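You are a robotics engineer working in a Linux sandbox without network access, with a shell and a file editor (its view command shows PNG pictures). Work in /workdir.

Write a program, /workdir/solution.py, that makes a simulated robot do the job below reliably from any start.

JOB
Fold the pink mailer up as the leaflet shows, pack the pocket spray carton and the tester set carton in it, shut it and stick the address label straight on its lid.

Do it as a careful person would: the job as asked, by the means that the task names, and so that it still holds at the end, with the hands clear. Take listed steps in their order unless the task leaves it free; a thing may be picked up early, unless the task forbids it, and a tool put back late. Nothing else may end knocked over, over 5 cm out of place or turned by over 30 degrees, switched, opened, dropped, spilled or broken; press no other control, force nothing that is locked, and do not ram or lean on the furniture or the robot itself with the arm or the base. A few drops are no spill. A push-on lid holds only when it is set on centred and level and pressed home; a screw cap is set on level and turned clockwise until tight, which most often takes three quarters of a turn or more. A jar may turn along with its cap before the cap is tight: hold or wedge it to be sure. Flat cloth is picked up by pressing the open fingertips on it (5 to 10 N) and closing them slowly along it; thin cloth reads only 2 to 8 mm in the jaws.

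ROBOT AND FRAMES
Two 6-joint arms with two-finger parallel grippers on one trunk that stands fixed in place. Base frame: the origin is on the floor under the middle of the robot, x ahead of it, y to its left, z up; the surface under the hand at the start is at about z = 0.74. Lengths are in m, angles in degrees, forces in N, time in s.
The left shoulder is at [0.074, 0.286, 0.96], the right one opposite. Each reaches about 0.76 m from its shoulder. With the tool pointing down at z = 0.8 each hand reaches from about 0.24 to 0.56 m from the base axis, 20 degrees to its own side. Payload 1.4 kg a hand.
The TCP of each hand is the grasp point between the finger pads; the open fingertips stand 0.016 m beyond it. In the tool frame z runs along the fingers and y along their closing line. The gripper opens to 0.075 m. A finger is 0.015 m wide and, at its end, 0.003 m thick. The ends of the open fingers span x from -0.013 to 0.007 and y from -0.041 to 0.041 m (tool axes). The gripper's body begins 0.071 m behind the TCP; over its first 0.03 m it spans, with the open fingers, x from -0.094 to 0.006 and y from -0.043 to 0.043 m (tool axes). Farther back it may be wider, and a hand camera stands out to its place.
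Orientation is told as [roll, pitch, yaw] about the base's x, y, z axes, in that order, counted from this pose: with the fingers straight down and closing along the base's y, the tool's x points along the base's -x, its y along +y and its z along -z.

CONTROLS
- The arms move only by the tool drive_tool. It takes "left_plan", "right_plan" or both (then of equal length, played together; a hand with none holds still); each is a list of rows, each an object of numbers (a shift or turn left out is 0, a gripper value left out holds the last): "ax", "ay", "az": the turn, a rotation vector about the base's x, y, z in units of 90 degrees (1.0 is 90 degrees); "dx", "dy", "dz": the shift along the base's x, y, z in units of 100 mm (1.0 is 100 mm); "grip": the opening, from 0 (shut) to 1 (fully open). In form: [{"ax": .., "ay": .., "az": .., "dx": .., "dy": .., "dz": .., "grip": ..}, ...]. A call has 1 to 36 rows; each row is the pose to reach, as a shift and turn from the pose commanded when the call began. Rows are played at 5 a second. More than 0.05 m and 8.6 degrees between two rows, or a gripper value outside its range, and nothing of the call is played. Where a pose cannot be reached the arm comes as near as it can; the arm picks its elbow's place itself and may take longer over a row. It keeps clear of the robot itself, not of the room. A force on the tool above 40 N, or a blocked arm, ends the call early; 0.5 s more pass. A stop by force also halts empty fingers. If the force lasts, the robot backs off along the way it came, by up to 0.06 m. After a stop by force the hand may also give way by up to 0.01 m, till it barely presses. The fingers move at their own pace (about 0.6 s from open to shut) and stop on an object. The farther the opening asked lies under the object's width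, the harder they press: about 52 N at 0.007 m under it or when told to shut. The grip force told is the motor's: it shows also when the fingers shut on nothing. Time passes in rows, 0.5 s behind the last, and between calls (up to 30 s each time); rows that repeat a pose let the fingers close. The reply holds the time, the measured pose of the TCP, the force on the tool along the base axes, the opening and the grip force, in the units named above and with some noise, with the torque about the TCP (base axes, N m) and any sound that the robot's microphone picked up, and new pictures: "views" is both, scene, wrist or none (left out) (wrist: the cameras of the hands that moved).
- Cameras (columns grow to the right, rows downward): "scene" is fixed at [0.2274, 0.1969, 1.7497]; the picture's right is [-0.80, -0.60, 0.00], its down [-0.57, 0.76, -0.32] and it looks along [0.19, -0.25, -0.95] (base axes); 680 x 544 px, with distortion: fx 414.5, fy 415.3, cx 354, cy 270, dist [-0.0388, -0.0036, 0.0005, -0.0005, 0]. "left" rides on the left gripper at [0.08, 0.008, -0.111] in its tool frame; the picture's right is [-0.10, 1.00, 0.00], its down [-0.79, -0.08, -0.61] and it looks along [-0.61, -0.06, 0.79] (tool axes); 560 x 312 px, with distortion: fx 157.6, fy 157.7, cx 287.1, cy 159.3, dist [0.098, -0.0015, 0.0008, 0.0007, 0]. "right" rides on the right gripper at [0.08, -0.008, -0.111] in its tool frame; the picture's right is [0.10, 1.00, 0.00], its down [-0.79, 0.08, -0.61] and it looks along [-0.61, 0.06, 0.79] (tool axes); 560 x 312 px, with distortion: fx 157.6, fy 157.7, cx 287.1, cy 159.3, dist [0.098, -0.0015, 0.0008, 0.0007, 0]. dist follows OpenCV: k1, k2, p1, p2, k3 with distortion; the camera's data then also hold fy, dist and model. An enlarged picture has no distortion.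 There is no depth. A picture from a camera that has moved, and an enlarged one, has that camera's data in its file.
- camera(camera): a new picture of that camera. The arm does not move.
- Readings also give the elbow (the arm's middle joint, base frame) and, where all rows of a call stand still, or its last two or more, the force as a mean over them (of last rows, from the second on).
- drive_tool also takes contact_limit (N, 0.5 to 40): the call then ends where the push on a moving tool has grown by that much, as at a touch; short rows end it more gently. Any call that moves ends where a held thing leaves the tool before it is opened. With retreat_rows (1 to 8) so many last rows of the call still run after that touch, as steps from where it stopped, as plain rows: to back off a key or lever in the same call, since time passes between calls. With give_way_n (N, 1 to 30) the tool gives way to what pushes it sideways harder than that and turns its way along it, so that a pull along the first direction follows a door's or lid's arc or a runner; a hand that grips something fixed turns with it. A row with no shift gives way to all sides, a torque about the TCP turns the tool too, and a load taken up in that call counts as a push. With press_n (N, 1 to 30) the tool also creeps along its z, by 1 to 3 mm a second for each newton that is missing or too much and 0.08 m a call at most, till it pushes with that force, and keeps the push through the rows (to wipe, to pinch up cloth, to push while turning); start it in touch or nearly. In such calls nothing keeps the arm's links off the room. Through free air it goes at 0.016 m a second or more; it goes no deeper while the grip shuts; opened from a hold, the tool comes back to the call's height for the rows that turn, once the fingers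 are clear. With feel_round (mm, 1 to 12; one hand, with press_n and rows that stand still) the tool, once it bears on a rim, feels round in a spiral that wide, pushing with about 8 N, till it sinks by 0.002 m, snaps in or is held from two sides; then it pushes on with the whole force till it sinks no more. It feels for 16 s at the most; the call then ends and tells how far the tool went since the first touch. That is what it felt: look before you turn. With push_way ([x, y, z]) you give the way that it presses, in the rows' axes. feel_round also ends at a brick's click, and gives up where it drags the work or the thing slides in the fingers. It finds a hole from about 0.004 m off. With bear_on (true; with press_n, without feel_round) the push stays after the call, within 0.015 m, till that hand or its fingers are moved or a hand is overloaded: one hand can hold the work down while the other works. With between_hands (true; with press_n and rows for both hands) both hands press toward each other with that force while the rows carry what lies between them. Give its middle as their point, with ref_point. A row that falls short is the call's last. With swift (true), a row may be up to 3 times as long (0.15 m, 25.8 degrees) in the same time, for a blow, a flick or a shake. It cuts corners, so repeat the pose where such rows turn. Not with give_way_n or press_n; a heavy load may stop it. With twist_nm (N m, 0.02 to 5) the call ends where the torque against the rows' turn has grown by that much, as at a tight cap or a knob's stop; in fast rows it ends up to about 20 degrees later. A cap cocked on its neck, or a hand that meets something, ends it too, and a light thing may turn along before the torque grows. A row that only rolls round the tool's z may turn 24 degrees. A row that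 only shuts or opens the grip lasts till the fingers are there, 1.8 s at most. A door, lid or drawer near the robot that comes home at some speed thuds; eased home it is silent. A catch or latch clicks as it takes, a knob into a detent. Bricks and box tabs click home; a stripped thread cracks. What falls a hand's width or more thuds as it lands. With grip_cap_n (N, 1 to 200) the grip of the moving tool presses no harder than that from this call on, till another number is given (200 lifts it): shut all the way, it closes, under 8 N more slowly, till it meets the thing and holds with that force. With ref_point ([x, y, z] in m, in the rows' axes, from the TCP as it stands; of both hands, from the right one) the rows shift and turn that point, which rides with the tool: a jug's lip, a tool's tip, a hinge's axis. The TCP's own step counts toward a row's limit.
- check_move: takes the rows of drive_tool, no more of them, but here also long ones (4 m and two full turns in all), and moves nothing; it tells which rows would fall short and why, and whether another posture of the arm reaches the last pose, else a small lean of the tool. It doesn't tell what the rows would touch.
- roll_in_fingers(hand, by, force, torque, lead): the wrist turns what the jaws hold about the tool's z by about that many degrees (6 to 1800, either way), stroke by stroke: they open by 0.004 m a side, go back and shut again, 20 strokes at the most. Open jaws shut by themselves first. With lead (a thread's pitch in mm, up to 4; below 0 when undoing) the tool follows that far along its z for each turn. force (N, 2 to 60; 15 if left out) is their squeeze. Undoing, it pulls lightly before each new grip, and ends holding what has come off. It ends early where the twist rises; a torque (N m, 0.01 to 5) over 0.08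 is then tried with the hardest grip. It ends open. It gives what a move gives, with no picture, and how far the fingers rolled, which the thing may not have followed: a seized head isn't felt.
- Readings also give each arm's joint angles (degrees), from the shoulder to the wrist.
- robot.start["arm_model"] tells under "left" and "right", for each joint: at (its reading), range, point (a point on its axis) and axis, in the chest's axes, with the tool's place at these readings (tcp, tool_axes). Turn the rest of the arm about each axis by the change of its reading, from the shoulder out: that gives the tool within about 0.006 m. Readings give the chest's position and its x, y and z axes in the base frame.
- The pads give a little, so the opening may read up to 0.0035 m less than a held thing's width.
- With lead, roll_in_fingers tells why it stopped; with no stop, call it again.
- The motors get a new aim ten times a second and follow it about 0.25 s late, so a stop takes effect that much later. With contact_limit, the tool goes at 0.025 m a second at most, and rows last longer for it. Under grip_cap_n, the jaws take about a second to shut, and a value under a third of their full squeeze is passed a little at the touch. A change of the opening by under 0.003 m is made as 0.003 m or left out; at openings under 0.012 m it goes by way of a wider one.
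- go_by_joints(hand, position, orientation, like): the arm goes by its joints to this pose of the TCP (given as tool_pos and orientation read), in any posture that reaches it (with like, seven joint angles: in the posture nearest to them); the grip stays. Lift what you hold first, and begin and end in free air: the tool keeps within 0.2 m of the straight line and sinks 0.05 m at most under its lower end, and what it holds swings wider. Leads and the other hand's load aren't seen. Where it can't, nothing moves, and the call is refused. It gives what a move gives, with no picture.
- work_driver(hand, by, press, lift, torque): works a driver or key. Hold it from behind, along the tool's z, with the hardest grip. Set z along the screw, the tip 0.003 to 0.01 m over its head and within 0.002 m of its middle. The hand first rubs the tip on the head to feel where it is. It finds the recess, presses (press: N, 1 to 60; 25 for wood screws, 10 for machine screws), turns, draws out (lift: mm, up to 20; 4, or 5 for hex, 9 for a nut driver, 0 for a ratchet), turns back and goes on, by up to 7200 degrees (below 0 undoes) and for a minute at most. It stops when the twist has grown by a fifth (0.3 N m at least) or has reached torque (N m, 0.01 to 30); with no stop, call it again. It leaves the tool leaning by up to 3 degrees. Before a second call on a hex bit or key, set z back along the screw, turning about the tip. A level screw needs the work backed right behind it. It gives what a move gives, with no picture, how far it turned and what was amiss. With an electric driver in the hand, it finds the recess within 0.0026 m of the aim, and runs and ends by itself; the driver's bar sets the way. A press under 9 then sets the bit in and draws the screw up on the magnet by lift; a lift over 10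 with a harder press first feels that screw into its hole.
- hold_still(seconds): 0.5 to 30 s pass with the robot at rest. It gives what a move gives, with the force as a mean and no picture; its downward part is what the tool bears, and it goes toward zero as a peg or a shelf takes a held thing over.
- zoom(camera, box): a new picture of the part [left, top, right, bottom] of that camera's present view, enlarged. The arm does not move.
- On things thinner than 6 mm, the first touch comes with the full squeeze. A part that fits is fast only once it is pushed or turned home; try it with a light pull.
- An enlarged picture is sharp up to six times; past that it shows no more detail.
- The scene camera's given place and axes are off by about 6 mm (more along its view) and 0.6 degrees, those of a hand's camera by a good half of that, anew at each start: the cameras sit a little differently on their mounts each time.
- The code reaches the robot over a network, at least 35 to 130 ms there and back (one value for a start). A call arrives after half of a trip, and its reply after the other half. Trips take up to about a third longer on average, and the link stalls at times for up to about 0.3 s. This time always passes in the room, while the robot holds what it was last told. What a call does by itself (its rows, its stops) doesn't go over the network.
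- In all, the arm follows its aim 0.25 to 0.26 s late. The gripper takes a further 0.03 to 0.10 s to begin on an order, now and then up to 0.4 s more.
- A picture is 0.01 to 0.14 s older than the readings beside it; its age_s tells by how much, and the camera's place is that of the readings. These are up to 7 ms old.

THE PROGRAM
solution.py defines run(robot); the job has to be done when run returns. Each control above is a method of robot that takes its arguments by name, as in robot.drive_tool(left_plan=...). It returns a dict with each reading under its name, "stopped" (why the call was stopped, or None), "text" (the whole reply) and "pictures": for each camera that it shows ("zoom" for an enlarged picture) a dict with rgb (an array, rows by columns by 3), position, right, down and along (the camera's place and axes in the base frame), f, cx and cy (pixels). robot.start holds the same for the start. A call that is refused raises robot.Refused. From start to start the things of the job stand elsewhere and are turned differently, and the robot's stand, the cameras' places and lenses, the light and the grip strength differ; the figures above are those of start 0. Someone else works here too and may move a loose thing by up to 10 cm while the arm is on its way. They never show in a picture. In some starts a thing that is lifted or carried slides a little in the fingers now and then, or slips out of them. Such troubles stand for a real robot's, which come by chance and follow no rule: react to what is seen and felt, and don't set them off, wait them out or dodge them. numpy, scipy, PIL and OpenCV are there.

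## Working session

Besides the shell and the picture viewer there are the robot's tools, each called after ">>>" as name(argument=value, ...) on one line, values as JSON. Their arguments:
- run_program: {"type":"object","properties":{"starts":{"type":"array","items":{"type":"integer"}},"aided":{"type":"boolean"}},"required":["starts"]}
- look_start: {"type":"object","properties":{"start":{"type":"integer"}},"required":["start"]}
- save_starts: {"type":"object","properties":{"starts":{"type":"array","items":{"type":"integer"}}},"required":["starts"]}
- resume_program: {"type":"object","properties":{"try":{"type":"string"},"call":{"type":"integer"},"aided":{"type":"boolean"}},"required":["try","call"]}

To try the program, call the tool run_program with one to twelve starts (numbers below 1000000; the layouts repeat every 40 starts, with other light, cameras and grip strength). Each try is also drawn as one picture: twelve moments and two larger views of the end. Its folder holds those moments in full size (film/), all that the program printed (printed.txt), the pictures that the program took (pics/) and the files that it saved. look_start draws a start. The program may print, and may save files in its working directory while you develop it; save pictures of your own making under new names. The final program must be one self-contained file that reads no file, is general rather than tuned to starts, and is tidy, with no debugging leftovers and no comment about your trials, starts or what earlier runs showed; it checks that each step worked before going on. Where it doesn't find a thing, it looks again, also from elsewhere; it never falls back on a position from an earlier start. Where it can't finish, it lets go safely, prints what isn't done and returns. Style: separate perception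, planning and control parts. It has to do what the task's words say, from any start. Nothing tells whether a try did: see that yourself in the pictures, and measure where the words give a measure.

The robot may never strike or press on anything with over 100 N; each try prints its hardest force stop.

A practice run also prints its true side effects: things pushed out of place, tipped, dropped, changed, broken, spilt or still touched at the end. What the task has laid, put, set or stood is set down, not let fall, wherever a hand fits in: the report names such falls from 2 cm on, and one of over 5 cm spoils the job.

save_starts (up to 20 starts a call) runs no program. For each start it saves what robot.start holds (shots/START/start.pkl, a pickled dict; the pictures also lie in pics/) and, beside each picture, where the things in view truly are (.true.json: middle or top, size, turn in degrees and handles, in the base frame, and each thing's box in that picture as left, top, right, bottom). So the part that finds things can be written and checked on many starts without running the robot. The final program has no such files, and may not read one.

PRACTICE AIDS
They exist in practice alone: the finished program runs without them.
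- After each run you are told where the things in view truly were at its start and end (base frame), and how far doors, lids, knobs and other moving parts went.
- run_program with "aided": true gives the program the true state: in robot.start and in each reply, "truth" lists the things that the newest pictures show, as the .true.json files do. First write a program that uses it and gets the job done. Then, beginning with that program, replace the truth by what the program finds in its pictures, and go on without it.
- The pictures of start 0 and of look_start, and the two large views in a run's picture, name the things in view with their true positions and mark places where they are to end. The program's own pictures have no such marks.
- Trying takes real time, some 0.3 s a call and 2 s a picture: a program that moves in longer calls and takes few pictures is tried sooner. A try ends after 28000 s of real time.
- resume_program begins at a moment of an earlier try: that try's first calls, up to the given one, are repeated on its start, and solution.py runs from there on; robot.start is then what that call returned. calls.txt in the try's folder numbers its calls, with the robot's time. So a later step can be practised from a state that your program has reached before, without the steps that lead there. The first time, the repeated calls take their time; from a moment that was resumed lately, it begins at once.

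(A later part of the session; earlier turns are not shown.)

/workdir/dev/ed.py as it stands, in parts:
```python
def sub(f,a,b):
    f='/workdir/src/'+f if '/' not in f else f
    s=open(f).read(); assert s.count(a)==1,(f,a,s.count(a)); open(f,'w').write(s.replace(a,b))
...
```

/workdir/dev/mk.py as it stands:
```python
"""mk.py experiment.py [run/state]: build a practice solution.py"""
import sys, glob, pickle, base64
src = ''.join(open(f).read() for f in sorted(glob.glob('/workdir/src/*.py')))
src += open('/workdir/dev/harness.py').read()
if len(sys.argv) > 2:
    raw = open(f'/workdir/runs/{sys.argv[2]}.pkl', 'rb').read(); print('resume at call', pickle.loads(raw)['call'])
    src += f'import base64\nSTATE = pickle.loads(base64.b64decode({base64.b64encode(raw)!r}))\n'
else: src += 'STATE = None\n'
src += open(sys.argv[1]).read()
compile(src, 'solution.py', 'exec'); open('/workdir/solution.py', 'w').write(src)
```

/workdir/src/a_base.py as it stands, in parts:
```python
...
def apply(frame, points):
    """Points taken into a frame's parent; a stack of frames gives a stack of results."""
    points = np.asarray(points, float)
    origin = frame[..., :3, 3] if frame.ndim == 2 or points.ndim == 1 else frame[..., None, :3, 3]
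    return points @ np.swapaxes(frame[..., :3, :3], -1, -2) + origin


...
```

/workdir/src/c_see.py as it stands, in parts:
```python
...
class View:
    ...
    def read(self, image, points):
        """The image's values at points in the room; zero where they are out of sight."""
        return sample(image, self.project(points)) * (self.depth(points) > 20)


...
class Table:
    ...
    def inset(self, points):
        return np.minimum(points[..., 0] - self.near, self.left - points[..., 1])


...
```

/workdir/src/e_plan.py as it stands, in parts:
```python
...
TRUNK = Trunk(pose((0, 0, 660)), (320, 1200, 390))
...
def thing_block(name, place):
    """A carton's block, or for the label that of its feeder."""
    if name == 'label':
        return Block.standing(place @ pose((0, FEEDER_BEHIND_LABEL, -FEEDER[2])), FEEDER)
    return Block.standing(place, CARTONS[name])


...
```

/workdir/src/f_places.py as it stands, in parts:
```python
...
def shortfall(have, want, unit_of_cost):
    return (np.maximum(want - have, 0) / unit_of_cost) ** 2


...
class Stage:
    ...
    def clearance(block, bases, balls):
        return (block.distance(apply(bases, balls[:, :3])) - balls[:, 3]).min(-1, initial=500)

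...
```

```bash
cd /workdir && cat src/f_places.py src/k_run.py dev/x2.py dev/x1.py
```

```text
# ============================================================== planning: places on the table

FRONT_EARS_SPRUNG = {'front ear+': -15, 'front ear-': -15}
WALLS_UP = {'front': 88, 'back': 82, **FRONT_EARS_SPRUNG}
BASE_CORNERS = PANELS['base'].outline
BEST_SPOT = vec(400, -10)
HANDY_SPOT = vec(380, 280)


def side_folded(hand):
    return {name + MARK[hand]: 90 for name in ('front ear', 'back ear', 'outer', 'top', 'inner')}


TRAY = {'front': 90, 'back': 90, **side_folded('right'), **side_folded('left')}
SHUT = {**TRAY, 'lid': 90, 'tuck': 90, 'wing+': 90, 'wing-': 90}


def thinned(balls, cell=16):
    return balls[np.unique(np.round(balls / cell), axis=0, return_index=True)[1]]


def shortfall(have, want, unit_of_cost):
    return (np.maximum(want - have, 0) / unit_of_cost) ** 2


def candidate_places(facing):
    return np.array([flat_pose(x, y, facing + yaw) for yaw in (0, -8, 8, -16, 16)
                     for x in range(315, 511, 15) for y in range(-180, 181, 15)])


class Stage:
    """The room that the mailer in one state and the hands' ways on it take up, in its axes."""

    def __init__(self, facing, folds, ways, carried=BASE_CORNERS):
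        self.facing, self.carried, self.tools = facing, carried, {}
        card = MAILER.points('edge', np.eye(4), folds)
        self.card, self.hands = thinned(np.c_[card, np.zeros(len(card))]), np.zeros((0, 4))
        for hand, way in ways.items():
            self.tools[hand] = np.array([stop.tool for stop in way])
            for stop in way:
                balls = np.vstack([GUARD_BALL, hand_balls(stop.gap)])
                self.hands = np.vstack([self.hands, np.c_[apply(stop.tool, balls[:, :3]), balls[:, 3]]])
        self.hands = thinned(self.hands)
        low = self.hands[(self.hands[:, 3] < GUARD_BALL[3]) & (self.hands[:, 2] - self.hands[:, 3] < 90)]
        self.balls = np.vstack([self.card, low])

    @staticmethod
    def clearance(block, bases, balls):
        return (block.distance(apply(bases, balls[:, :3])) - balls[:, 3]).min(-1, initial=500)

    def costs(self, bases, table, places):
        """How ill each of a stack of poses suits the stage, by cause."""
        costs = {'edge': shortfall(table.inset(apply(bases, self.carried)).min(-1), 12, 4),
                 'back': shortfall(self.clearance(table, bases, self.card), 20, 5),
                 'trunk': shortfall(self.clearance(TRUNK, bases, self.hands), 28, 3)
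                 + shortfall(self.clearance(TRUNK, bases, self.card), -15, 12)}
        for hand, tools in self.tools.items():
            costs[hand] = shortfall(joint_room(hand, bases[:, None] @ tools, 24).min(-1), 12, 2.5)
        for name, place in places.items():
            near = shortfall(self.clearance(thing_block(name, place), bases, self.balls), 22, 5)
            costs[name] = np.minimum(near, 14) if name in CARTONS else near
        return costs

    def rating(self, bases, table, places):
        """All costs together, with that of lying far from the middle or turned aside."""
        askew = wrap(np.degrees(np.arctan2(bases[:, 1, 0], bases[:, 0, 0])) - self.facing)
        return (sum(self.costs(bases, table, places).values()) + (askew / 8) ** 2
                + (np.linalg.norm(bases[:, :2, 3] - BEST_SPOT, axis=1) / 70) ** 2)

    def best_place(self, table, places):
        bases = candidate_places(self.facing)
        return bases[self.rating(bases, table, places).argmin()]

    def swept(self, bases):
        """The balls in the room that are low enough to meet a carton."""
        low = self.balls[self.balls[:, 2] - self.balls[:, 3] < 28]
        return thinned(np.c_[apply(bases, low[:, :3]).reshape(-1, 3), np.tile(low[:, 3], len(bases))], 10)


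def side_stage(hand):
    """One hand folds the ears and the double wall on its side while the other holds the mailer."""
    holder, (scoop, lifts) = OTHER[hand], scoop_way(hand)
    holds = pinch_way(holder, 'front', WALLS_UP) + pinch_way(holder, 'lid', WALLS_UP) * (hand == 'right')
    return Stage(LID_AWAY, {**WALLS_UP, **(side_folded('right') if hand == 'left' else {})}, {
        holder: holds + [holds[-1].moved(UP * lifts[0])],
        hand: ear_way(hand, 'front') + ear_way(hand, 'back') + scoop + roll_way(hand) + click_way(hand)})


def wall_stage():
    left = (sum(prise_way(), []) + back_wall_way() + pinch_way('left', 'lid', WALLS_UP)
            + tilt_way(WALLS_UP) + hold_down_way('left') + pinch_way('left', 'front', WALLS_UP))
    return Stage(LID_LEFT, {}, {'left': left, 'right': sum(front_wall_way(), hold_down_way('right'))},
                 np.vstack([BASE_CORNERS * (0.8, 1, 1), (0, TUCK_END + 5, 0)]))


def lid_stage(hand, grip=None):
    """Both hands fold the wings, `hand` shuts the lid and the right one lays the label."""
    ways = {each: pinch_way(each, 'tuck', TRAY) + wing_way(each) for each in HANDS}
    ways[hand] += tuck_way(hand) + lid_way(hand, {'tuck': 42})
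    if grip:
        ways['right'] += [stop.placed(LABEL_SPOT) for stop in grip.lay_way()]
    return Stage(LID_AWAY, TRAY, ways)


def plan_label(table, label, bases):
    """The grip that best takes the label and lays it on the mailer at one of these poses.

    Gives the grips with their costs at each pose."""
    options = []
    for flip in (-1, 1):
        for askew in range(-60, 61, 15):
            def taking(slope):
                grip = LabelGrip(slope, askew, flip)
                tools = label @ np.array([stop.tool for stop in grip.take_way() + grip.peel_way()])
                trunk = Room('right', hand_balls(40), []).clearances(tools).min()
                return (shortfall(joint_room('right', tools).min(), 10, 2.5) + shortfall(trunk, 15, 4)
                        + ((slope - 58) / 8) ** 2 + (askew / 25) ** 2), slope

            cost, slope = min(map(taking, range(40, 76, 5)))
            options.append((cost, LabelGrip(slope, askew, flip)))
    rated = []
    for cost, grip in sorted(options, key=lambda option: option[0])[:8]:
        stage = Stage(LID_AWAY, SHUT, {'right': [stop.placed(LABEL_SPOT) for stop in grip.lay_way()]})
        rated.append((grip, cost + sum(stage.costs(bases, table, {'label': label}).values())))
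    return rated


def plan_finish(table, label):
    """Which hand shuts the lid and how the label is gripped, so that one place suits both."""
    bases = candidate_places(LID_AWAY)
    shutting = {hand: lid_stage(hand).rating(bases, table, {'label': label}) + 2 * (hand == 'right')
                for hand in HANDS}
    options = [((shutting[hand] + costs).min(), hand, grip)
               for grip, costs in plan_label(table, label, bases) for hand in HANDS]
    return min(options, key=lambda option: option[0])[1:]


def plan_slide(stage, start, goal, table, places):
    """Poses on a way over the table from start to goal that keeps the stage clear of things."""
    swing = wrap(yaw_of(goal) - yaw_of(start))
    count = int(max(abs(swing) / 8, np.linalg.norm((goal - start)[:2, 3]) / 20)) + 7
    parts = np.linspace(0, 1, count)
    yaws = yaw_of(start) + swing * np.interp(range(count), (2, count - 3), (0, 1))
    line = start[:2, 3] + parts[:, None] * (goal - start)[:2, 3]
    asides = level_grid((-135, -135), (136, 136), 15, 0).reshape(-1, 3)[:, :2]
    moves = (np.linalg.norm(asides[:, None] - asides, axis=2) / 16) ** 2
    total, came_from = np.where(asides.any(1), np.inf, 0), []
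    for place, yaw in zip(line[1:], yaws[1:]):
        bases = np.repeat(flat_pose(*place, yaw)[None], len(asides), 0)
        bases[:, :2, 3] += asides
        came_from.append((total + moves).argmin(1))
        total = (total + moves).min(1) + sum(stage.costs(bases, table, places).values())
    chosen = [len(asides) // 2]
    for step in came_from[::-1]:
        chosen.insert(0, step[chosen[0]])
    way = line + asides[chosen]
    way[1:-1] = (way[:-2] + 2 * way[1:-1] + way[2:]) / 4
    return np.array([flat_pose(*place, yaw) for place, yaw in zip(way, yaws)])


def in_the_way(name, place, swept):
    return (thing_block(name, place).distance(swept[:, :3]) - swept[:, 3]).min() < 6


def plan_parking(room, name, table, places, swept):
    """A pose for a carton clear of what will be swept, from which it can be packed later."""
    outline = np.vstack([face.edge for face in SHAPES[name].faces.values()])[::4]
    spots = np.array([flat_pose(x, y, yaw) for x in range(200, 640, 15) for y in range(-150, 450, 15)
                      for yaw in range(0, 180, 30)])
    spots = spots[table.inset(apply(spots, outline)).min(1) > 0]
    points = apply(spots, outline)
    spans, nearest = cKDTree(swept[:, :2]).query(points[..., :2], 3)
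    clearance = (spans - swept[nearest, 3]).min((1, 2))
    clearance[cKDTree(swept[:, :2]).query(spots[:, :2, 3])[0] < 35] = -50
    for block in [table] + [thing_block(other, place) for other, place in places.items() if other != name]:
        clearance = np.minimum(clearance, block.distance(points).min(1) - 8)
    merit = (np.minimum(clearance, 20) + np.minimum(clearance, 50) / 5
             + np.minimum(table.inset(points).min(1), 30) / 3
             - np.linalg.norm(spots[:, :2, 3] - HANDY_SPOT, axis=1) / 40)
    box = packed_place(name, flat_pose(*BEST_SPOT, LID_AWAY))
    for spot in spots[np.argsort(-merit)[:150]]:
        if (plan_carry(room, name, places[name], spot)[0] > 0 and plan_carry(room, name, spot, box)[0] > 0):
            return spot
    raise Failure('there is no room to put a carton aside')


def plan_nudge(room, table, top):
    """A shift that takes a carton into the open near the arm, and the tool's axes for pressing on its top."""
    def merit(shift):
        path = top + np.linspace(0.3, 1, 4)[:, None] * shift
        clearance = min(table.inset(path).min(), *(block.distance(path).min() for block in room.blocks))
        return min(clearance, 65) * 3 - np.linalg.norm((top + shift)[:2] - HANDY_SPOT)

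    def ease(axes):
        tools = np.array([tip_at(top + step, axes) for step in (0, UP * 14, shift)])
        return min(12, joint_room('left', tools).min(), room.clearances(tools).min() - 5)

    shift = max((vec(*way, 0) for length in (40, 70, 100) for way in arc((0, 0), length, 0, 340, 18)), key=merit)
    return shift, max((lean('left', 0, forward, yaw) for forward in (15, 0, 30, -15, 45, 60)
                       for yaw in (0, -30, 30, -60)), key=ease)


def pressing_tools(hand, points):
    """Tool poses for pressing on points of the table; they tilt ahead to reach far ones."""
    far = np.linalg.norm((points - SHOULDER * (1, SIDE[hand], 1))[..., :2], axis=-1)
    poses = np.array([tip_at(vec(0, 0, 0), lean(hand, 22, forward)) for forward in range(31)])
    tools = poses[np.clip((far - 400) / 6, 0, 30).astype(int)]
    tools[..., :3, 3] += points
    return tools


def plan_drag(path, table, blocks):
    """Each hand's poses as it presses on the flat blank, for as much of a path as both can follow."""
    grid = level_grid((-180, -80), (181, 241), 20, CARD + 1).reshape(-1, 3)
    ring = np.c_[arc((0, 0), 24, 0, 315, 8), np.zeros(8)]
    spots = grid[np.all([np.any([face.holds(grid + step + 0.01) for face in MAILER.faces.values()], 0)
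                         for step in ring], 0)]
    points, tools, room = apply(path, spots), {}, {}
    for hand in HANDS:
        tools[hand] = pressing_tools(hand, points)
        clearances = Room(hand, hand_balls(0), blocks).clearances(tools[hand].reshape(-1, 4, 4))
        clearance = np.minimum(clearances.min(1), clearances[:, -1] - 25)
        room[hand] = np.min([joint_room(hand, tools[hand]) - 6, clearance.reshape(points.shape[:2]) / 2 - 6,
                             table.inset(points) / 2 - 8], 0)
    beside = points[:, :, None, 1] - points[:, None, :, 1]
    ease = np.minimum(np.minimum(room['left'][:, :, None], room['right'][:, None, :]), (beside - 90) / 4)
    ease = np.minimum.accumulate(ease, 0)
    span = np.linalg.norm(spots[:, None] - spots, axis=2)
    off_centre = np.linalg.norm((spots[:, None] + spots) / 2 - (0, 41, 0), axis=2)
    steps = (ease > 0).sum(0) * (span > 150)
    score = steps + np.minimum(span, 260) / 30 - off_centre / 60 + np.clip(ease[-1], 0, 10) / 10
    pair = np.unravel_index(np.where(steps > 2, score, -99).argmax(), score.shape)
    require(steps[pair] > 2, 'the blank lies out of reach')
    return {hand: tools[hand][:steps[pair], spot] for hand, spot in zip(HANDS, pair)}


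def plan_look(room, target, inward, forward=10, yaw=0):
    """A pose from which the hand's camera has a point in view, as near the given lean as there is room."""
    options = [(abs(more) / 15 + abs(ahead) / 10 + abs(distance - 115) / 25,
                lean(room.hand, inward + more, forward + ahead, yaw), distance)
               for more in (0, -15, 15, -30) for ahead in (0, -10, 12, 24) for distance in (115, 85, 150, 200)]
    tools = np.array([tip_at(target - rotation[:, 2] * distance, rotation) for _, rotation, distance in options])
    costs = (shortfall(room.clearances(tools).min(1), 22, 4) + shortfall(joint_room(room.hand, tools), 10, 2)
             + [option[0] for option in options])
    return tools[costs.argmin()]


def run(robot):
    job = Job(robot)
    to_do = {'laying out the blank': job.get_ready, 'raising the front and back walls': job.fold_walls,
             'folding the side walls': job.fold_sides, 'packing the cartons': job.pack_cartons,
             'shutting the lid': job.shut, 'sticking on the label': job.label}
    try:
        for name in list(to_do):
            to_do[name]()
            del to_do[name]
    except (Failure, robot.Refused) as trouble:
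        print(f'Stopped because {trouble}. Not done: {", ".join(to_do)}.')
    job.stand_clear()
def run(robot):
    job = begin(robot); watch(job); OPT['stop'] = True; OPT['verbose'] = True
    under = front_wall_way()[0]
    job.hold('left', 'lid'); job.look('right'); job.travel('right', under[0].placed(job.base)); save(job, 'h')
    hinge, held = Hinge('back'), pinch_way('left', 'lid', job.folds)[-2]
    def to(a, p=-3): return held.placed(about(hinge.origin, (a - 90, 0, 0))).but(push=hinge.ray(a) * p, rest=0, speed=60)
    for a in (80, 70, 60, 50, 42, 34, 26):
        job.play('left', [to(a)]); st(job, str(a), 'left')
        if a in (42, 26): snap(job, size=160); snap(job, 'right')
    job.play('right', under[1:]); st(job, 'under', 'right')
    job.play('left', [to(a) for a in range(36, 91, 9)]); st(job, 'up', 'left')
    job.let_go('left'); st(job, 'free', 'right')
def run(robot):
    job = begin(robot); watch(job); phases(job); snap(job, size=110)
    if 'address label' in SEEN: log(str(SEEN['address label']))
```

```bash
cd /workdir && cat src/h_job.py src/i_eyes.py
```

```text
# ============================================================== control: the job

FULL_GRIP = 200


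class Hands:
    """Moves of the two hands about the mailer and the other things."""

    def __init__(self, robot):
        self.rig = Rig(robot)
        self.base = None
        self.folds = {}
        self.table = None
        self.places = {}
        self.holds = {}

    def move(self, ways, **options):
        require(self.rig.move(ways, **options), 'a hand was stopped on its way')

    def go(self, hand, *stops, **options):
        self.move({hand: list(stops)}, **options)

    def obstacles(self, *left_out):
        blocks = [thing_block(name, place) for name, place in self.places.items() if name not in left_out]
        return blocks + [self.table] * (self.table is not None)

    def room(self, hand, gap=FULL_GAP):
        other = self.rig[OTHER[hand]]
        blocks = [TABLE_TOP, *self.obstacles()]
        if self.base is not None:
            blocks += mailer_blocks(self.base, self.folds)
        return Room(hand, self.rig[hand].balls(gap), blocks, arm_balls(
            other.hand, other.aim.tool[None], np.vstack([GUARD_BALL, hand_balls(other.gap)])),
            self.table if len(self.rig[hand].cargo) else None)

    def travel(self, hand, goal):
        """Through free air to a stop."""
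        arm = self.rig[hand]
        gap = arm.aim.gap if goal.gap is None or len(arm.cargo) else goal.gap
        room = self.room(hand, max(gap, arm.gap))
        best = np.inf, None
        for path in plan_travel(room, arm.aim.tool, goal.tool)[:6]:
            gaps = np.interp(range(len(path)), (len(path) * 0.3, len(path) * 0.7), (arm.aim.gap, gap))
            way = [Stop(tool, opening, speed=190) for tool, opening in zip(path, gaps)] + [Stop(goal.tool, gap)]
            best = min(best, (self.rig.would_miss(hand, way), way), key=lambda option: option[0])
            if best[0] == 0:
                break
        require(best[0] < SHORTFALL, f'the {hand} hand cannot get where it is needed')
        self.go(hand, *best[1])
        arm.learn_sag()

    def park(self, *hands):
        for hand in hands:
            self.let_go(hand)
            goal = plan_rest(hand, self.rig.scene_place)
            if np.linalg.norm((self.rig[hand].aim.tool - goal)[:3, 3]) > 5:
                self.travel(hand, Stop(goal))

    def play(self, hand, way, **options):
        self.go(hand, *(stop.placed(self.base) for stop in way), **options)

    def work(self, hand, way, **options):
        """Go to the start of a way that is given in the mailer's axes and follow it."""
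        self.travel(hand, way[0].placed(self.base))
        self.play(hand, way[1:], **options)

    def back_off(self, hand, shift):
        """Ease the push, then draw back."""
        here = Stop(self.rig[hand].tool)
        self.go(hand, here, here.moved(shift))

    def let_go(self, hand):
        """Free the mailer from a hand that pinches it or presses on it."""
        if hand in self.holds:
            place, way_back = self.holds.pop(hand)
            here = Stop(self.rig[hand].tool)
            self.go(hand, here, *[here.but(gap=44, rest=0.4)] * (place in GRIPS),
                    here.moved(self.base[:3, :3] @ way_back, speed=100))

    def stand_clear(self):
        """Take the load off both hands, free them and park them."""
        for hand in HANDS:
            arm = self.rig[hand]
            arm.cargo = NO_BALLS
            with suppress(Failure):
                self.go(hand, Stop(arm.tool), grip_cap_n=FULL_GRIP)
                pinches = arm.aim.gap < arm.gap - 0.5
                if hand not in self.holds and (pinches or self.room(hand).clearances(arm.tool[None]).min() < 5):
                    self.go(hand, Stop(gap=min(arm.gap + 14, FULL_GAP), rest=0.4))
                    self.back_off(hand, UP * 15 - arm.tool[:3, 2] * 50)
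        for hand in HANDS * 2:
            with suppress(Failure):
                self.park(hand)

    def insist(self, step, *details, tries=3):
        """Do a step, which checks its own result, until it has worked."""
        for attempt in range(1, tries + 1):
            try:
                return step(*details)
            except Failure:
                if attempt == tries:
                    raise
                self.stand_clear()


# ============================================================== control: looking

FINGERTIP_BOX = (200, 100, 380, 200)
HIGH_LOOKS = [(170, 0, 10, 0), (70, 15, 10, -60)]
CLOSE_LOOKS = [(50, 0, 10, 0), (50, 45, 10, 0), (60, 15, 25, 20), (60, 10, 0, -70), (110, 10, 5, 0)]
SEARCH_SPOTS = [(480, 60), (480, 300), (330, 330), (600, 200)]


class Eyes(Hands):
    """Looking for things, and finding out how far the robot is from what it reads."""

    def __init__(self, robot):
        super().__init__(robot)
        self.survey = Survey(self.rig)
        self.overviews = [self.rig.placed(*entry) for entry in robot.start['pictures'].items()]

    def look_from(self, hand, spot, height, inward, forward, yaw):
        rotation = lean(hand, inward, forward, yaw)
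        tool = tip_at(spot + UP * height - rotation[:, 2] * (1, 1, 0) * 40, rotation)
        self.travel(hand, Stop(within_reach(hand, tool), FULL_GAP))
        return self.rig.view(hand)

    def find(self, shape, yaws, views, hands, height=TABLE, least=0.5):
        """Search the whole table in these pictures, then with the hands' cameras until the thing is there."""
        for hand, (x, y) in [(None, (0, 0))] + [(hand, spot) for spot in SEARCH_SPOTS for hand in hands]:
            if hand:
                views = [self.look_from(hand, vec(x, SIDE[hand] * y, TABLE), 200, 0, 12, 0)]
                self.park(hand)
            rough, score = search(views, shape, yaws, height=height) if views else (None, 0)
            if score > least:
                return refine(views, shape, rough)[0]
        raise Failure(f'the {shape.colour} thing is nowhere to be seen')

    def overview(self):
        """The scene camera's picture with both hands out of the way."""
        self.park(*HANDS)
        self.overviews.append(self.rig.view('scene'))
        return self.overviews[-1]

    def find_blank(self):
        self.base = self.find(MAILER, range(0, 360, 6), [self.overview()], HANDS)

    def calibrate(self, looks):
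        """Picture the flat blank from the scene camera and from several poses of each hand."""
        survey, rough = self.survey, looks is HIGH_LOOKS
        self.find_blank()
        survey.blank_lies_at(self.base)
        rim = MAILER.points('outline', self.base, {})
        survey.add_picture(self.rig.view('scene', self.overviews[-1].box_round(rim)), True)
        for hand in HANDS:
            used = 0
            for k, look in enumerate(looks):
                view = self.look_from(hand, apply(survey.blank, (0, 20, 0)), *look)
                used += survey.add_picture(view, rough)
                if rough:
                    self.overviews.append(view)
                elif k % 3 == 0:
                    survey.add_fingertips(self.rig.view(hand, FINGERTIP_BOX))
                survey.settle()
            self.park(hand)
            require(used >= len(looks) / 2, f'the {hand} camera does not make out the blank')
        self.base, after = survey.blank, locate([self.overview()], MAILER, survey.blank)
        if after and apart(after[0], self.base) > 8:
            survey.forget_placing()
            raise Failure('the blank was moved')

    def find_thing(self, name, views):
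        if name == 'label':
            self.places[name] = self.find(SHAPES[name], range(-180, 0, 9), views, ['right'], TABLE + FEEDER[2], 0.72)
        else:
            self.places[name] = self.find(SHAPES[name], range(0, 180, 9), views, ['left'])

    def find_things(self):
        for view in self.overviews:
            self.rig.place_again(view)
        for name in SHAPES:
            self.find_thing(name, self.overviews)
        self.look_at('label')
        self.table = Table(self.overviews, self.obstacles() + mailer_blocks(self.base, {}))

    def loose_folds(self):
        """The creases that may have sprung a little, with the degrees by which they may be off."""
        if self.folds.get('inner-', 0) > 80:
            return {'lid': 3, **{name: 6 for name in ('tuck', 'wing+', 'wing-') if name in self.folds}}
        return {name: 3 for name in WALLS_UP if name in self.folds}

    def view_of(self, hand, point, *lean_of_hand):
        self.let_go(hand)
        self.travel(hand, Stop(plan_look(self.room(hand), point, *lean_of_hand), FULL_GAP))
        return self.rig.view(hand)

    def mailer_view(self, camera, height=20):
        middle, crosswise = self.base[:3, 3] + UP * height, abs(self.base[0, 0])
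        if camera == 'left' and crosswise > 0.7 and 'right' not in self.holds:
            return self.view_of(camera, middle + (-110, -40, 0), 5)
        if camera in HANDS:
            return self.view_of(camera, middle + (-55 * crosswise, SIDE[camera] * 50, 0), 35)
        surroundings = apply(self.base, np.c_[arc((0, 0), 250, 0, 330, 12), np.zeros(12)])
        return self.rig.view('scene', self.overview().box_round(surroundings))

    def spot_mailer(self, views):
        found = locate(views, MAILER, self.base, self.folds, self.loose_folds())
        if found:
            self.base, self.folds = found
        return bool(found)

    def look(self, hand):
        """Find the mailer anew with this hand's camera, if need be with the scene camera's help."""
        if not self.spot_mailer([self.mailer_view(hand)]):
            self.park(hand)
            views = [self.rig.view('scene'), self.look_from(hand, self.base[:3, 3], 300, 20, 12, 0)]
            require(self.spot_mailer(views) and self.spot_mailer([self.mailer_view(hand)]),
                    'the mailer is not where it was')
        return MAILER, self.base, self.folds

    def measure(self, cameras, creases, angles, height):
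        views = [self.mailer_view(camera, height) for camera in cameras]
        self.base, self.folds = fit_fold(views, self.base, self.folds, self.loose_folds(), creases, angles)

    @contextmanager
    def folding(self, cameras, creases, aim, angles, height=20):
        """Whether the moves inside go well or not, the creases that they bend are measured afterwards."""
        try:
            yield
        except Failure:
            self.stand_clear()
        self.folds = {**self.folds, **dict.fromkeys(creases, aim)}
        self.measure(cameras, creases, angles, height)

    def look_at(self, name):
        """Find a carton or the label anew from close by; search the table if it is gone."""
        hand, shape = 'right' if name == 'label' else 'left', SHAPES[name]
        for attempt in range(4):
            place = self.places[name]
            view = self.view_of(hand, place[:3, 3], 10 * attempt)
            view.clear &= 1 - view.cover([apply(panel_frames(self.base, self.folds)['front'], PANELS['front'].outline)])
            found = locate([view], shape, place)
            if found:
                self.places[name] = found[0]
                if apart(found[0], place) < 40:
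                    return shape, found[0], {}
            else:
                self.find_thing(name, [self.overview()] * (attempt % 2 == 0))
        raise Failure(f'the {name} cannot be made out')

    def check_cartons(self):
        """Look again at those of the waiting cartons that seem to have been moved."""
        waiting = [name for name in CARTONS if name in self.places]
        views = [self.rig.view('scene')] if waiting else []
        for name in waiting:
            if agreement(views, SHAPES[name], self.places[name]) < -0.2:
                self.look_at(name)
                self.park('left')

    def look_at_lid(self):
        """Find the label that lies on the shut mailer, and the mailer under it."""
        for inward in (0, 25):
            meant = self.base @ LABEL_SPOT
            views = [self.view_of('right', meant[:3, 3], inward)]
            found = locate(views, SHAPES['label'], meant)
            if found:
                bases = self.base, found[0] @ inverse(LABEL_SPOT)
                self.base = max((refine(views, MAILER, base, self.folds) for base in bases),
                                key=lambda fit: fit[2])[0]
                return SHAPES['label'], found[0], {}
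        raise Failure('the label is not seen on the lid')

    def approach(self, hand, sight, way_of, seen=None):
        """Go to the start of a way that is given in a thing's axes, and give the rest of it.

        `sight` looks at the thing, unless it was just `seen`, and again if it seems moved on arrival."""
        before = None
        for _ in range(4):
            shape, place, folds = seen or sight()
            way = [stop.placed(place) for stop in way_of()]
            self.travel(hand, way[0])
            confirmed = before is not None and apart(before, place) < 6
            if confirmed or not was_moved([self.rig.view(hand)], shape, place, folds):
                return way[1:]
            before, seen = place, None
        raise Failure('a thing does not lie still')

    def approach_mailer(self, hand, way_of, looked=False):
        seen = (MAILER, self.base, self.folds) if looked else None
        return self.approach(hand, lambda: self.look(hand), way_of, seen)
```

```bash
cd /workdir && sed -n 1,75p src/e_plan.py; cat dev/dry.py; sed -n 1,200p dev/harness.py | cut -c1-170 | grep -n "^def \|^OPT\|^KNOWN"
```

```text
# ============================================================== planning: room to move

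MARGIN = 22.0
GUARD_BALL = (-44, 0, -75, 58)
RESTING_JOINTS = [(-40, 5, 98, 72, 90, 0), (-100, 5, 104, 66, 90, 0), (-100, 30, 71, 74, 90, 0)]


class Block:
    """A box in the room; `frame` is at its middle."""

    def __init__(self, frame, size):
        self.frame, self.size = frame, vec(*size)

    @classmethod
    def standing(cls, place, size):
        return cls(place @ pose(UP * size[2] / 2), size)

    def distance(self, points):
        beyond = abs(apply(inverse(self.frame), points)) - self.size / 2
        return np.linalg.norm(np.maximum(beyond, 0), axis=-1) + np.minimum(beyond.max(-1), 0)


class Trunk(Block):
    """The robot's stand and shoulders, with the gap that it keeps from them."""

    def distance(self, points):
        shoulder = np.linalg.norm(abs(points) - (41, 300, 964), axis=-1) - 78
        return np.minimum(super().distance(points), shoulder)


TABLE_TOP = Block(pose((500, 0, TABLE - 200)), (3000, 3000, 400))
TRUNK = Trunk(pose((0, 0, 660)), (320, 1200, 390))


def mailer_blocks(base, folds):
    blocks = []
    for name, frame in panel_frames(base, folds).items():
        low, high = PANELS[name].outline.min(0), PANELS[name].outline.max(0)
        blocks.append(Block(frame @ pose((low + high) / 2), high - low + UP * CARD))
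    return blocks


def thing_block(name, place):
    """A carton's block, or for the label that of its feeder."""
    if name == 'label':
        return Block.standing(place @ pose((0, FEEDER_BEHIND_LABEL, -FEEDER[2])), FEEDER)
    return Block.standing(place, CARTONS[name])


class Room:
    """What one arm must keep clear of: blocks, the other arm, the trunk and, if given, a table's edges."""

    def __init__(self, hand, on_hand, blocks, other=None, table=None):
        self.hand, self.blocks, self.other, self.table = hand, blocks, other, table
        self.on_hand = np.vstack([GUARD_BALL, on_hand])

    def clearances(self, tools):
        """For each pose of a stack, the distance to each thing; the trunk comes last."""
        centres, radii = arm_balls(self.hand, tools, self.on_hand)
        found = [(block.distance(centres[:, 1:]) - radii[1:]).min(1) for block in self.blocks]
        if self.other:
            spans = np.linalg.norm(centres[:, :, None] - self.other[0][0], axis=-1)
            found.append((spans - radii[:, None] - self.other[1]).min((1, 2)))
        if self.table:
            found.append(self.table.inset(apply(tools, TIP)) / 2)
        found.append((TRUNK.distance(centres) - radii).min(1))
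        return np.stack(found, 1)


def by_joints(hand, corners):
    """Tool poses close together on straight lines in joint space through the corners."""
    joints = [corners[0]]
    for start, end in zip(corners, corners[1:]):
exec(open('/workdir/dev/state.py').read())
import time, sys
from multiprocessing import Pool
class Dry(Job):
    def __init__(s,base,t,pl): s.base,s.table,s.places,s.folds=base,t,dict(pl),{}; s.o=''; s.dr=[]
    def stand_clear(s): pass
    def check_cartons(s): pass
    def insist(s,f,*a): return f(*a)
    def put_aside(s,name,swept):
        p=plan_parking(s.carton_room(name),name,s.table,s.places,swept); s.places[name]=p
        s.o+=f' {name[:2]}>{P(p)}c{(thing_block(name,p).distance(swept[:,:3])-swept[:,3]).min():.0f}'
    def to(s,stage,mover,col):
        path=s.route(stage,mover)
        if path is not None:
            c=mover.costs(path,s.table,s.places); s.o+=' ~'+','.join(f'{k[:2]}{v[2:].max():.0f}' for k,v in c.items() if v[2:].max()>8)
            if not mover.tools:
                p=path; n=0
                while len(p)>2: k=len(plan_drag(p,s.table,s.obstacles())['left']); p=p[k-1:]; n+=1
                s.o+=f'x{n}'
            s.base=path[-1]
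        s.o+=P(s.base)+','.join(f'{k[:2]}{v[0]:.0f}' for k,v in stage.costs(s.base[None],s.table,s.places).items() if v[0]>4)
        s.dr.append((apply(s.base,stage.card[stage.card[:,2]<20,:3]),col))
def one(s):
    d=Dry(*offline(s)); t0=time.time()
    try:
        d.to(wall_stage(),Stage(LID_LEFT, {}, {}, np.array([(0, 41, 0)]) + BASE_CORNERS / 2),(255,0,0)); d.folds=dict(WALLS_UP)
        d.to(side_stage('right'),Stage(-90,d.folds,{'left':pinch_way('left','front',d.folds)[-1:]}),(0,0,255)); d.folds.update(side_folded('right'))
        d.to(side_stage('left'),Stage(-90,d.folds,{'right':pinch_way('right','front',d.folds)[-1:]}),(0,160,0)); d.folds=dict(TRAY)
        d.o+=' E'+','.join(f'{plan_carry(d.carton_room(n),n,d.places[n],packed_place(n,d.base))[0]:.0f}' for n in CARTONS)
        h,g=plan_finish(d.table,d.places['label']); st=lid_stage(h,g); b=st.best_place(d.table,{'label':d.places['label']})
        d.o+=f' {h[0]}L{g.slope},{g.askew},{g.flip}{P(b)}'+','.join(f'{k[:2]}{v[0]:.0f}' for k,v in st.costs(b[None],d.table,{'label':d.places['label']}).items() if v[0]>3)
    except Failure as e: d.o+=' FAIL '+str(e)
    return f'{s:2d}{d.o} {time.time()-t0:.0f}s',chart(d.table,d.places,d.dr)
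with Pool(2) as p: R=p.map(one,[int(a) for a in sys.argv[1:]] or [s for s in range(20) if s!=13],1)
print('\n'.join(r[0] for r in R)); montage([r[1] for r in R if r[1] is not None],1320)
8:def log(line, show=False):
11:def note(*a):
13:def absorb(t):
17:def angles(every=False):
22:def true_place(name):
24:def true_base(): return true_place('pink mailer')
39:def st(job, tag, *hands):
49:def save(job, name):
57:def trace(job, *names):
66:def slowly(job, hand, way, marks=None, tag=''):
71:def begin(robot, kind=None):
86:def snap(job, cam='scene', size=150, box=None):
97:def set_gauge(job):
100:def cheat(job):
102:def errors(job):
107:def P(b): return f'({b[0,3]:.0f},{b[1,3]:.0f},{yaw_of(b):.0f})'
108:def verr(job, names=()):
112:def watch(job, override=False, keep=True):
173:def verdict(job):
181:def phases(job, last=99):
```

```bash
cd /workdir && cat > /tmp/e.py <<'EOF'
exec(open('/workdir/dev/ed.py').read())
sub('f_places', """        costs = {'edge': shortfall(table.inset(apply(bases, self.carried)).min(-1), 12, 4),
                 'back': shortfall(self.clearance(table, bases, self.card), 20, 5),
                 'trunk': shortfall(self.clearance(TRUNK, bases, self.hands), 28, 3)
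""", """        costs = {'edge': shortfall(table.inset(apply(bases, self.carried)).min(-1), 12, 4),
                 'back': crowding(self.clearance(table, bases, self.card)),
                 'trunk': shortfall(self.clearance(TRUNK, bases, self.hands), 22, 3)
""")
sub('f_places', """            near = shortfall(self.clearance(thing_block(name, place), bases, self.balls), 22, 5)
""", """            near = crowding(self.clearance(thing_block(name, place), bases, self.balls))
""")
sub('f_places', """def candidate_places(facing):""", """def crowding(clearance):
    return shortfall(clearance, 22, 5) + shortfall(clearance, 11, 2)


def candidate_places(facing):""")
EOF
cat dev/ed.py; python /tmp/e.py && timeout 560 python dev/dry.py 4 14 3 5 7 9 10 11
```

```text
def sub(f,a,b):
    f='/workdir/src/'+f if '/' not in f else f
    s=open(f).read(); assert s.count(a)==1,(f,a,s.count(a)); open(f,'w').write(s.replace(a,b))
def cut(f,a,b,new=''):
    """replace from marker a up to marker b (None: end of file)"""
    f='/workdir/src/'+f if '/' not in f else f
    s=open(f).read(); assert s.count(a)==1,(f,a,s.count(a)); i=s.index(a); j=len(s) if b is None else s.index(b,i+1)
    open(f,'w').write(s[:i]+new+s[j:])
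def add(f,new): open('/workdir/src/'+f,'a').write(new)Traceback (most recent call last):
  File "/tmp/e.py", line 2, in <module>
    sub('f_places', """        costs = {'edge': shortfall(table.inset(apply(bases, self.carried)).min(-1), 12, 4),
    ~~~^^^^^^^^^^^^^^^^^^^^^^^^^^^^^^^^^^^^^^^^^^^^^^^^^^^^^^^^^^^^^^^^^^^^^^^^^^^^^^^^^^^^^^^^^^^^^^^^^^^^^^^^^^^
                     'back': shortfall(self.clearance(table, bases, self.card), 20, 5),
                     ^^^^^^^^^^^^^^^^^^^^^^^^^^^^^^^^^^^^^^^^^^^^^^^^^^^^^^^^^^^^^^^^^^
    ...<3 lines>...
                     'trunk': shortfall(self.clearance(TRUNK, bases, self.hands), 22, 3)
                     ^^^^^^^^^^^^^^^^^^^^^^^^^^^^^^^^^^^^^^^^^^^^^^^^^^^^^^^^^^^^^^^^^^^
    """)
    ^^^^
  File "<string>", line 3, in sub
FileNotFoundError: [Errno 2] No such file or directory: '/workdir/src/f_places'
```

```bash
cd /workdir && sed -i "s/'f_places'/'f_places.py'/" /tmp/e.py && python /tmp/e.py && timeout 560 python dev/dry.py 4 14 3 5 7 9 10 11
```

```text
 4 ~x1(390,0,0)tr15 ~ba24(405,30,-90)(405,30,-90) E10,12 lL65,-45,1(360,-15,-82) 29s
14 te>(500,315,120)c28 ~ba24,sp13x2(390,30,-0)ba24,tr15,le13,sp13 ~tr24(405,150,-90)te6 ~(405,-15,-90) E3,12 lL60,0,-1(375,15,-90) 36s
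 3 ~sp10x1(495,-75,0)sp10 sp>(395,285,0)c21 ~(405,30,-90)(405,30,-90) E12,10 lL60,0,-1(390,30,-90) 35s
 5 ~x2(450,-15,8)la12 sp>(530,150,90)c44 ~(375,180,-82) ~(375,-15,-98) E12,12 lL60,0,-1(375,15,-90) 34s
 7 ~x1(420,-60,0) ~(345,45,-74) ~(405,-15,-90) E12,12 lL60,0,-1(375,15,-90) 19s
 9 sp>(590,300,120)c48 ~x1(435,45,8) ~(435,60,-90)(435,60,-90) E10,4 lL60,-30,1(360,-15,-82) 31s
10 ~x2(435,-15,0) ~(345,90,-74)ed4 ~(405,-15,-90) E12,12 lL60,0,-1(375,15,-90) 24s
11 ~x1(420,-45,8)la12 te>(530,345,90)c53 ~(405,150,-90) ~(405,30,-90) E10,12 lL60,0,-1(375,15,-90) 25s
```

```bash
cd /workdir && python dev/mk.py dev/x1.py
```

```text
(no output)
```

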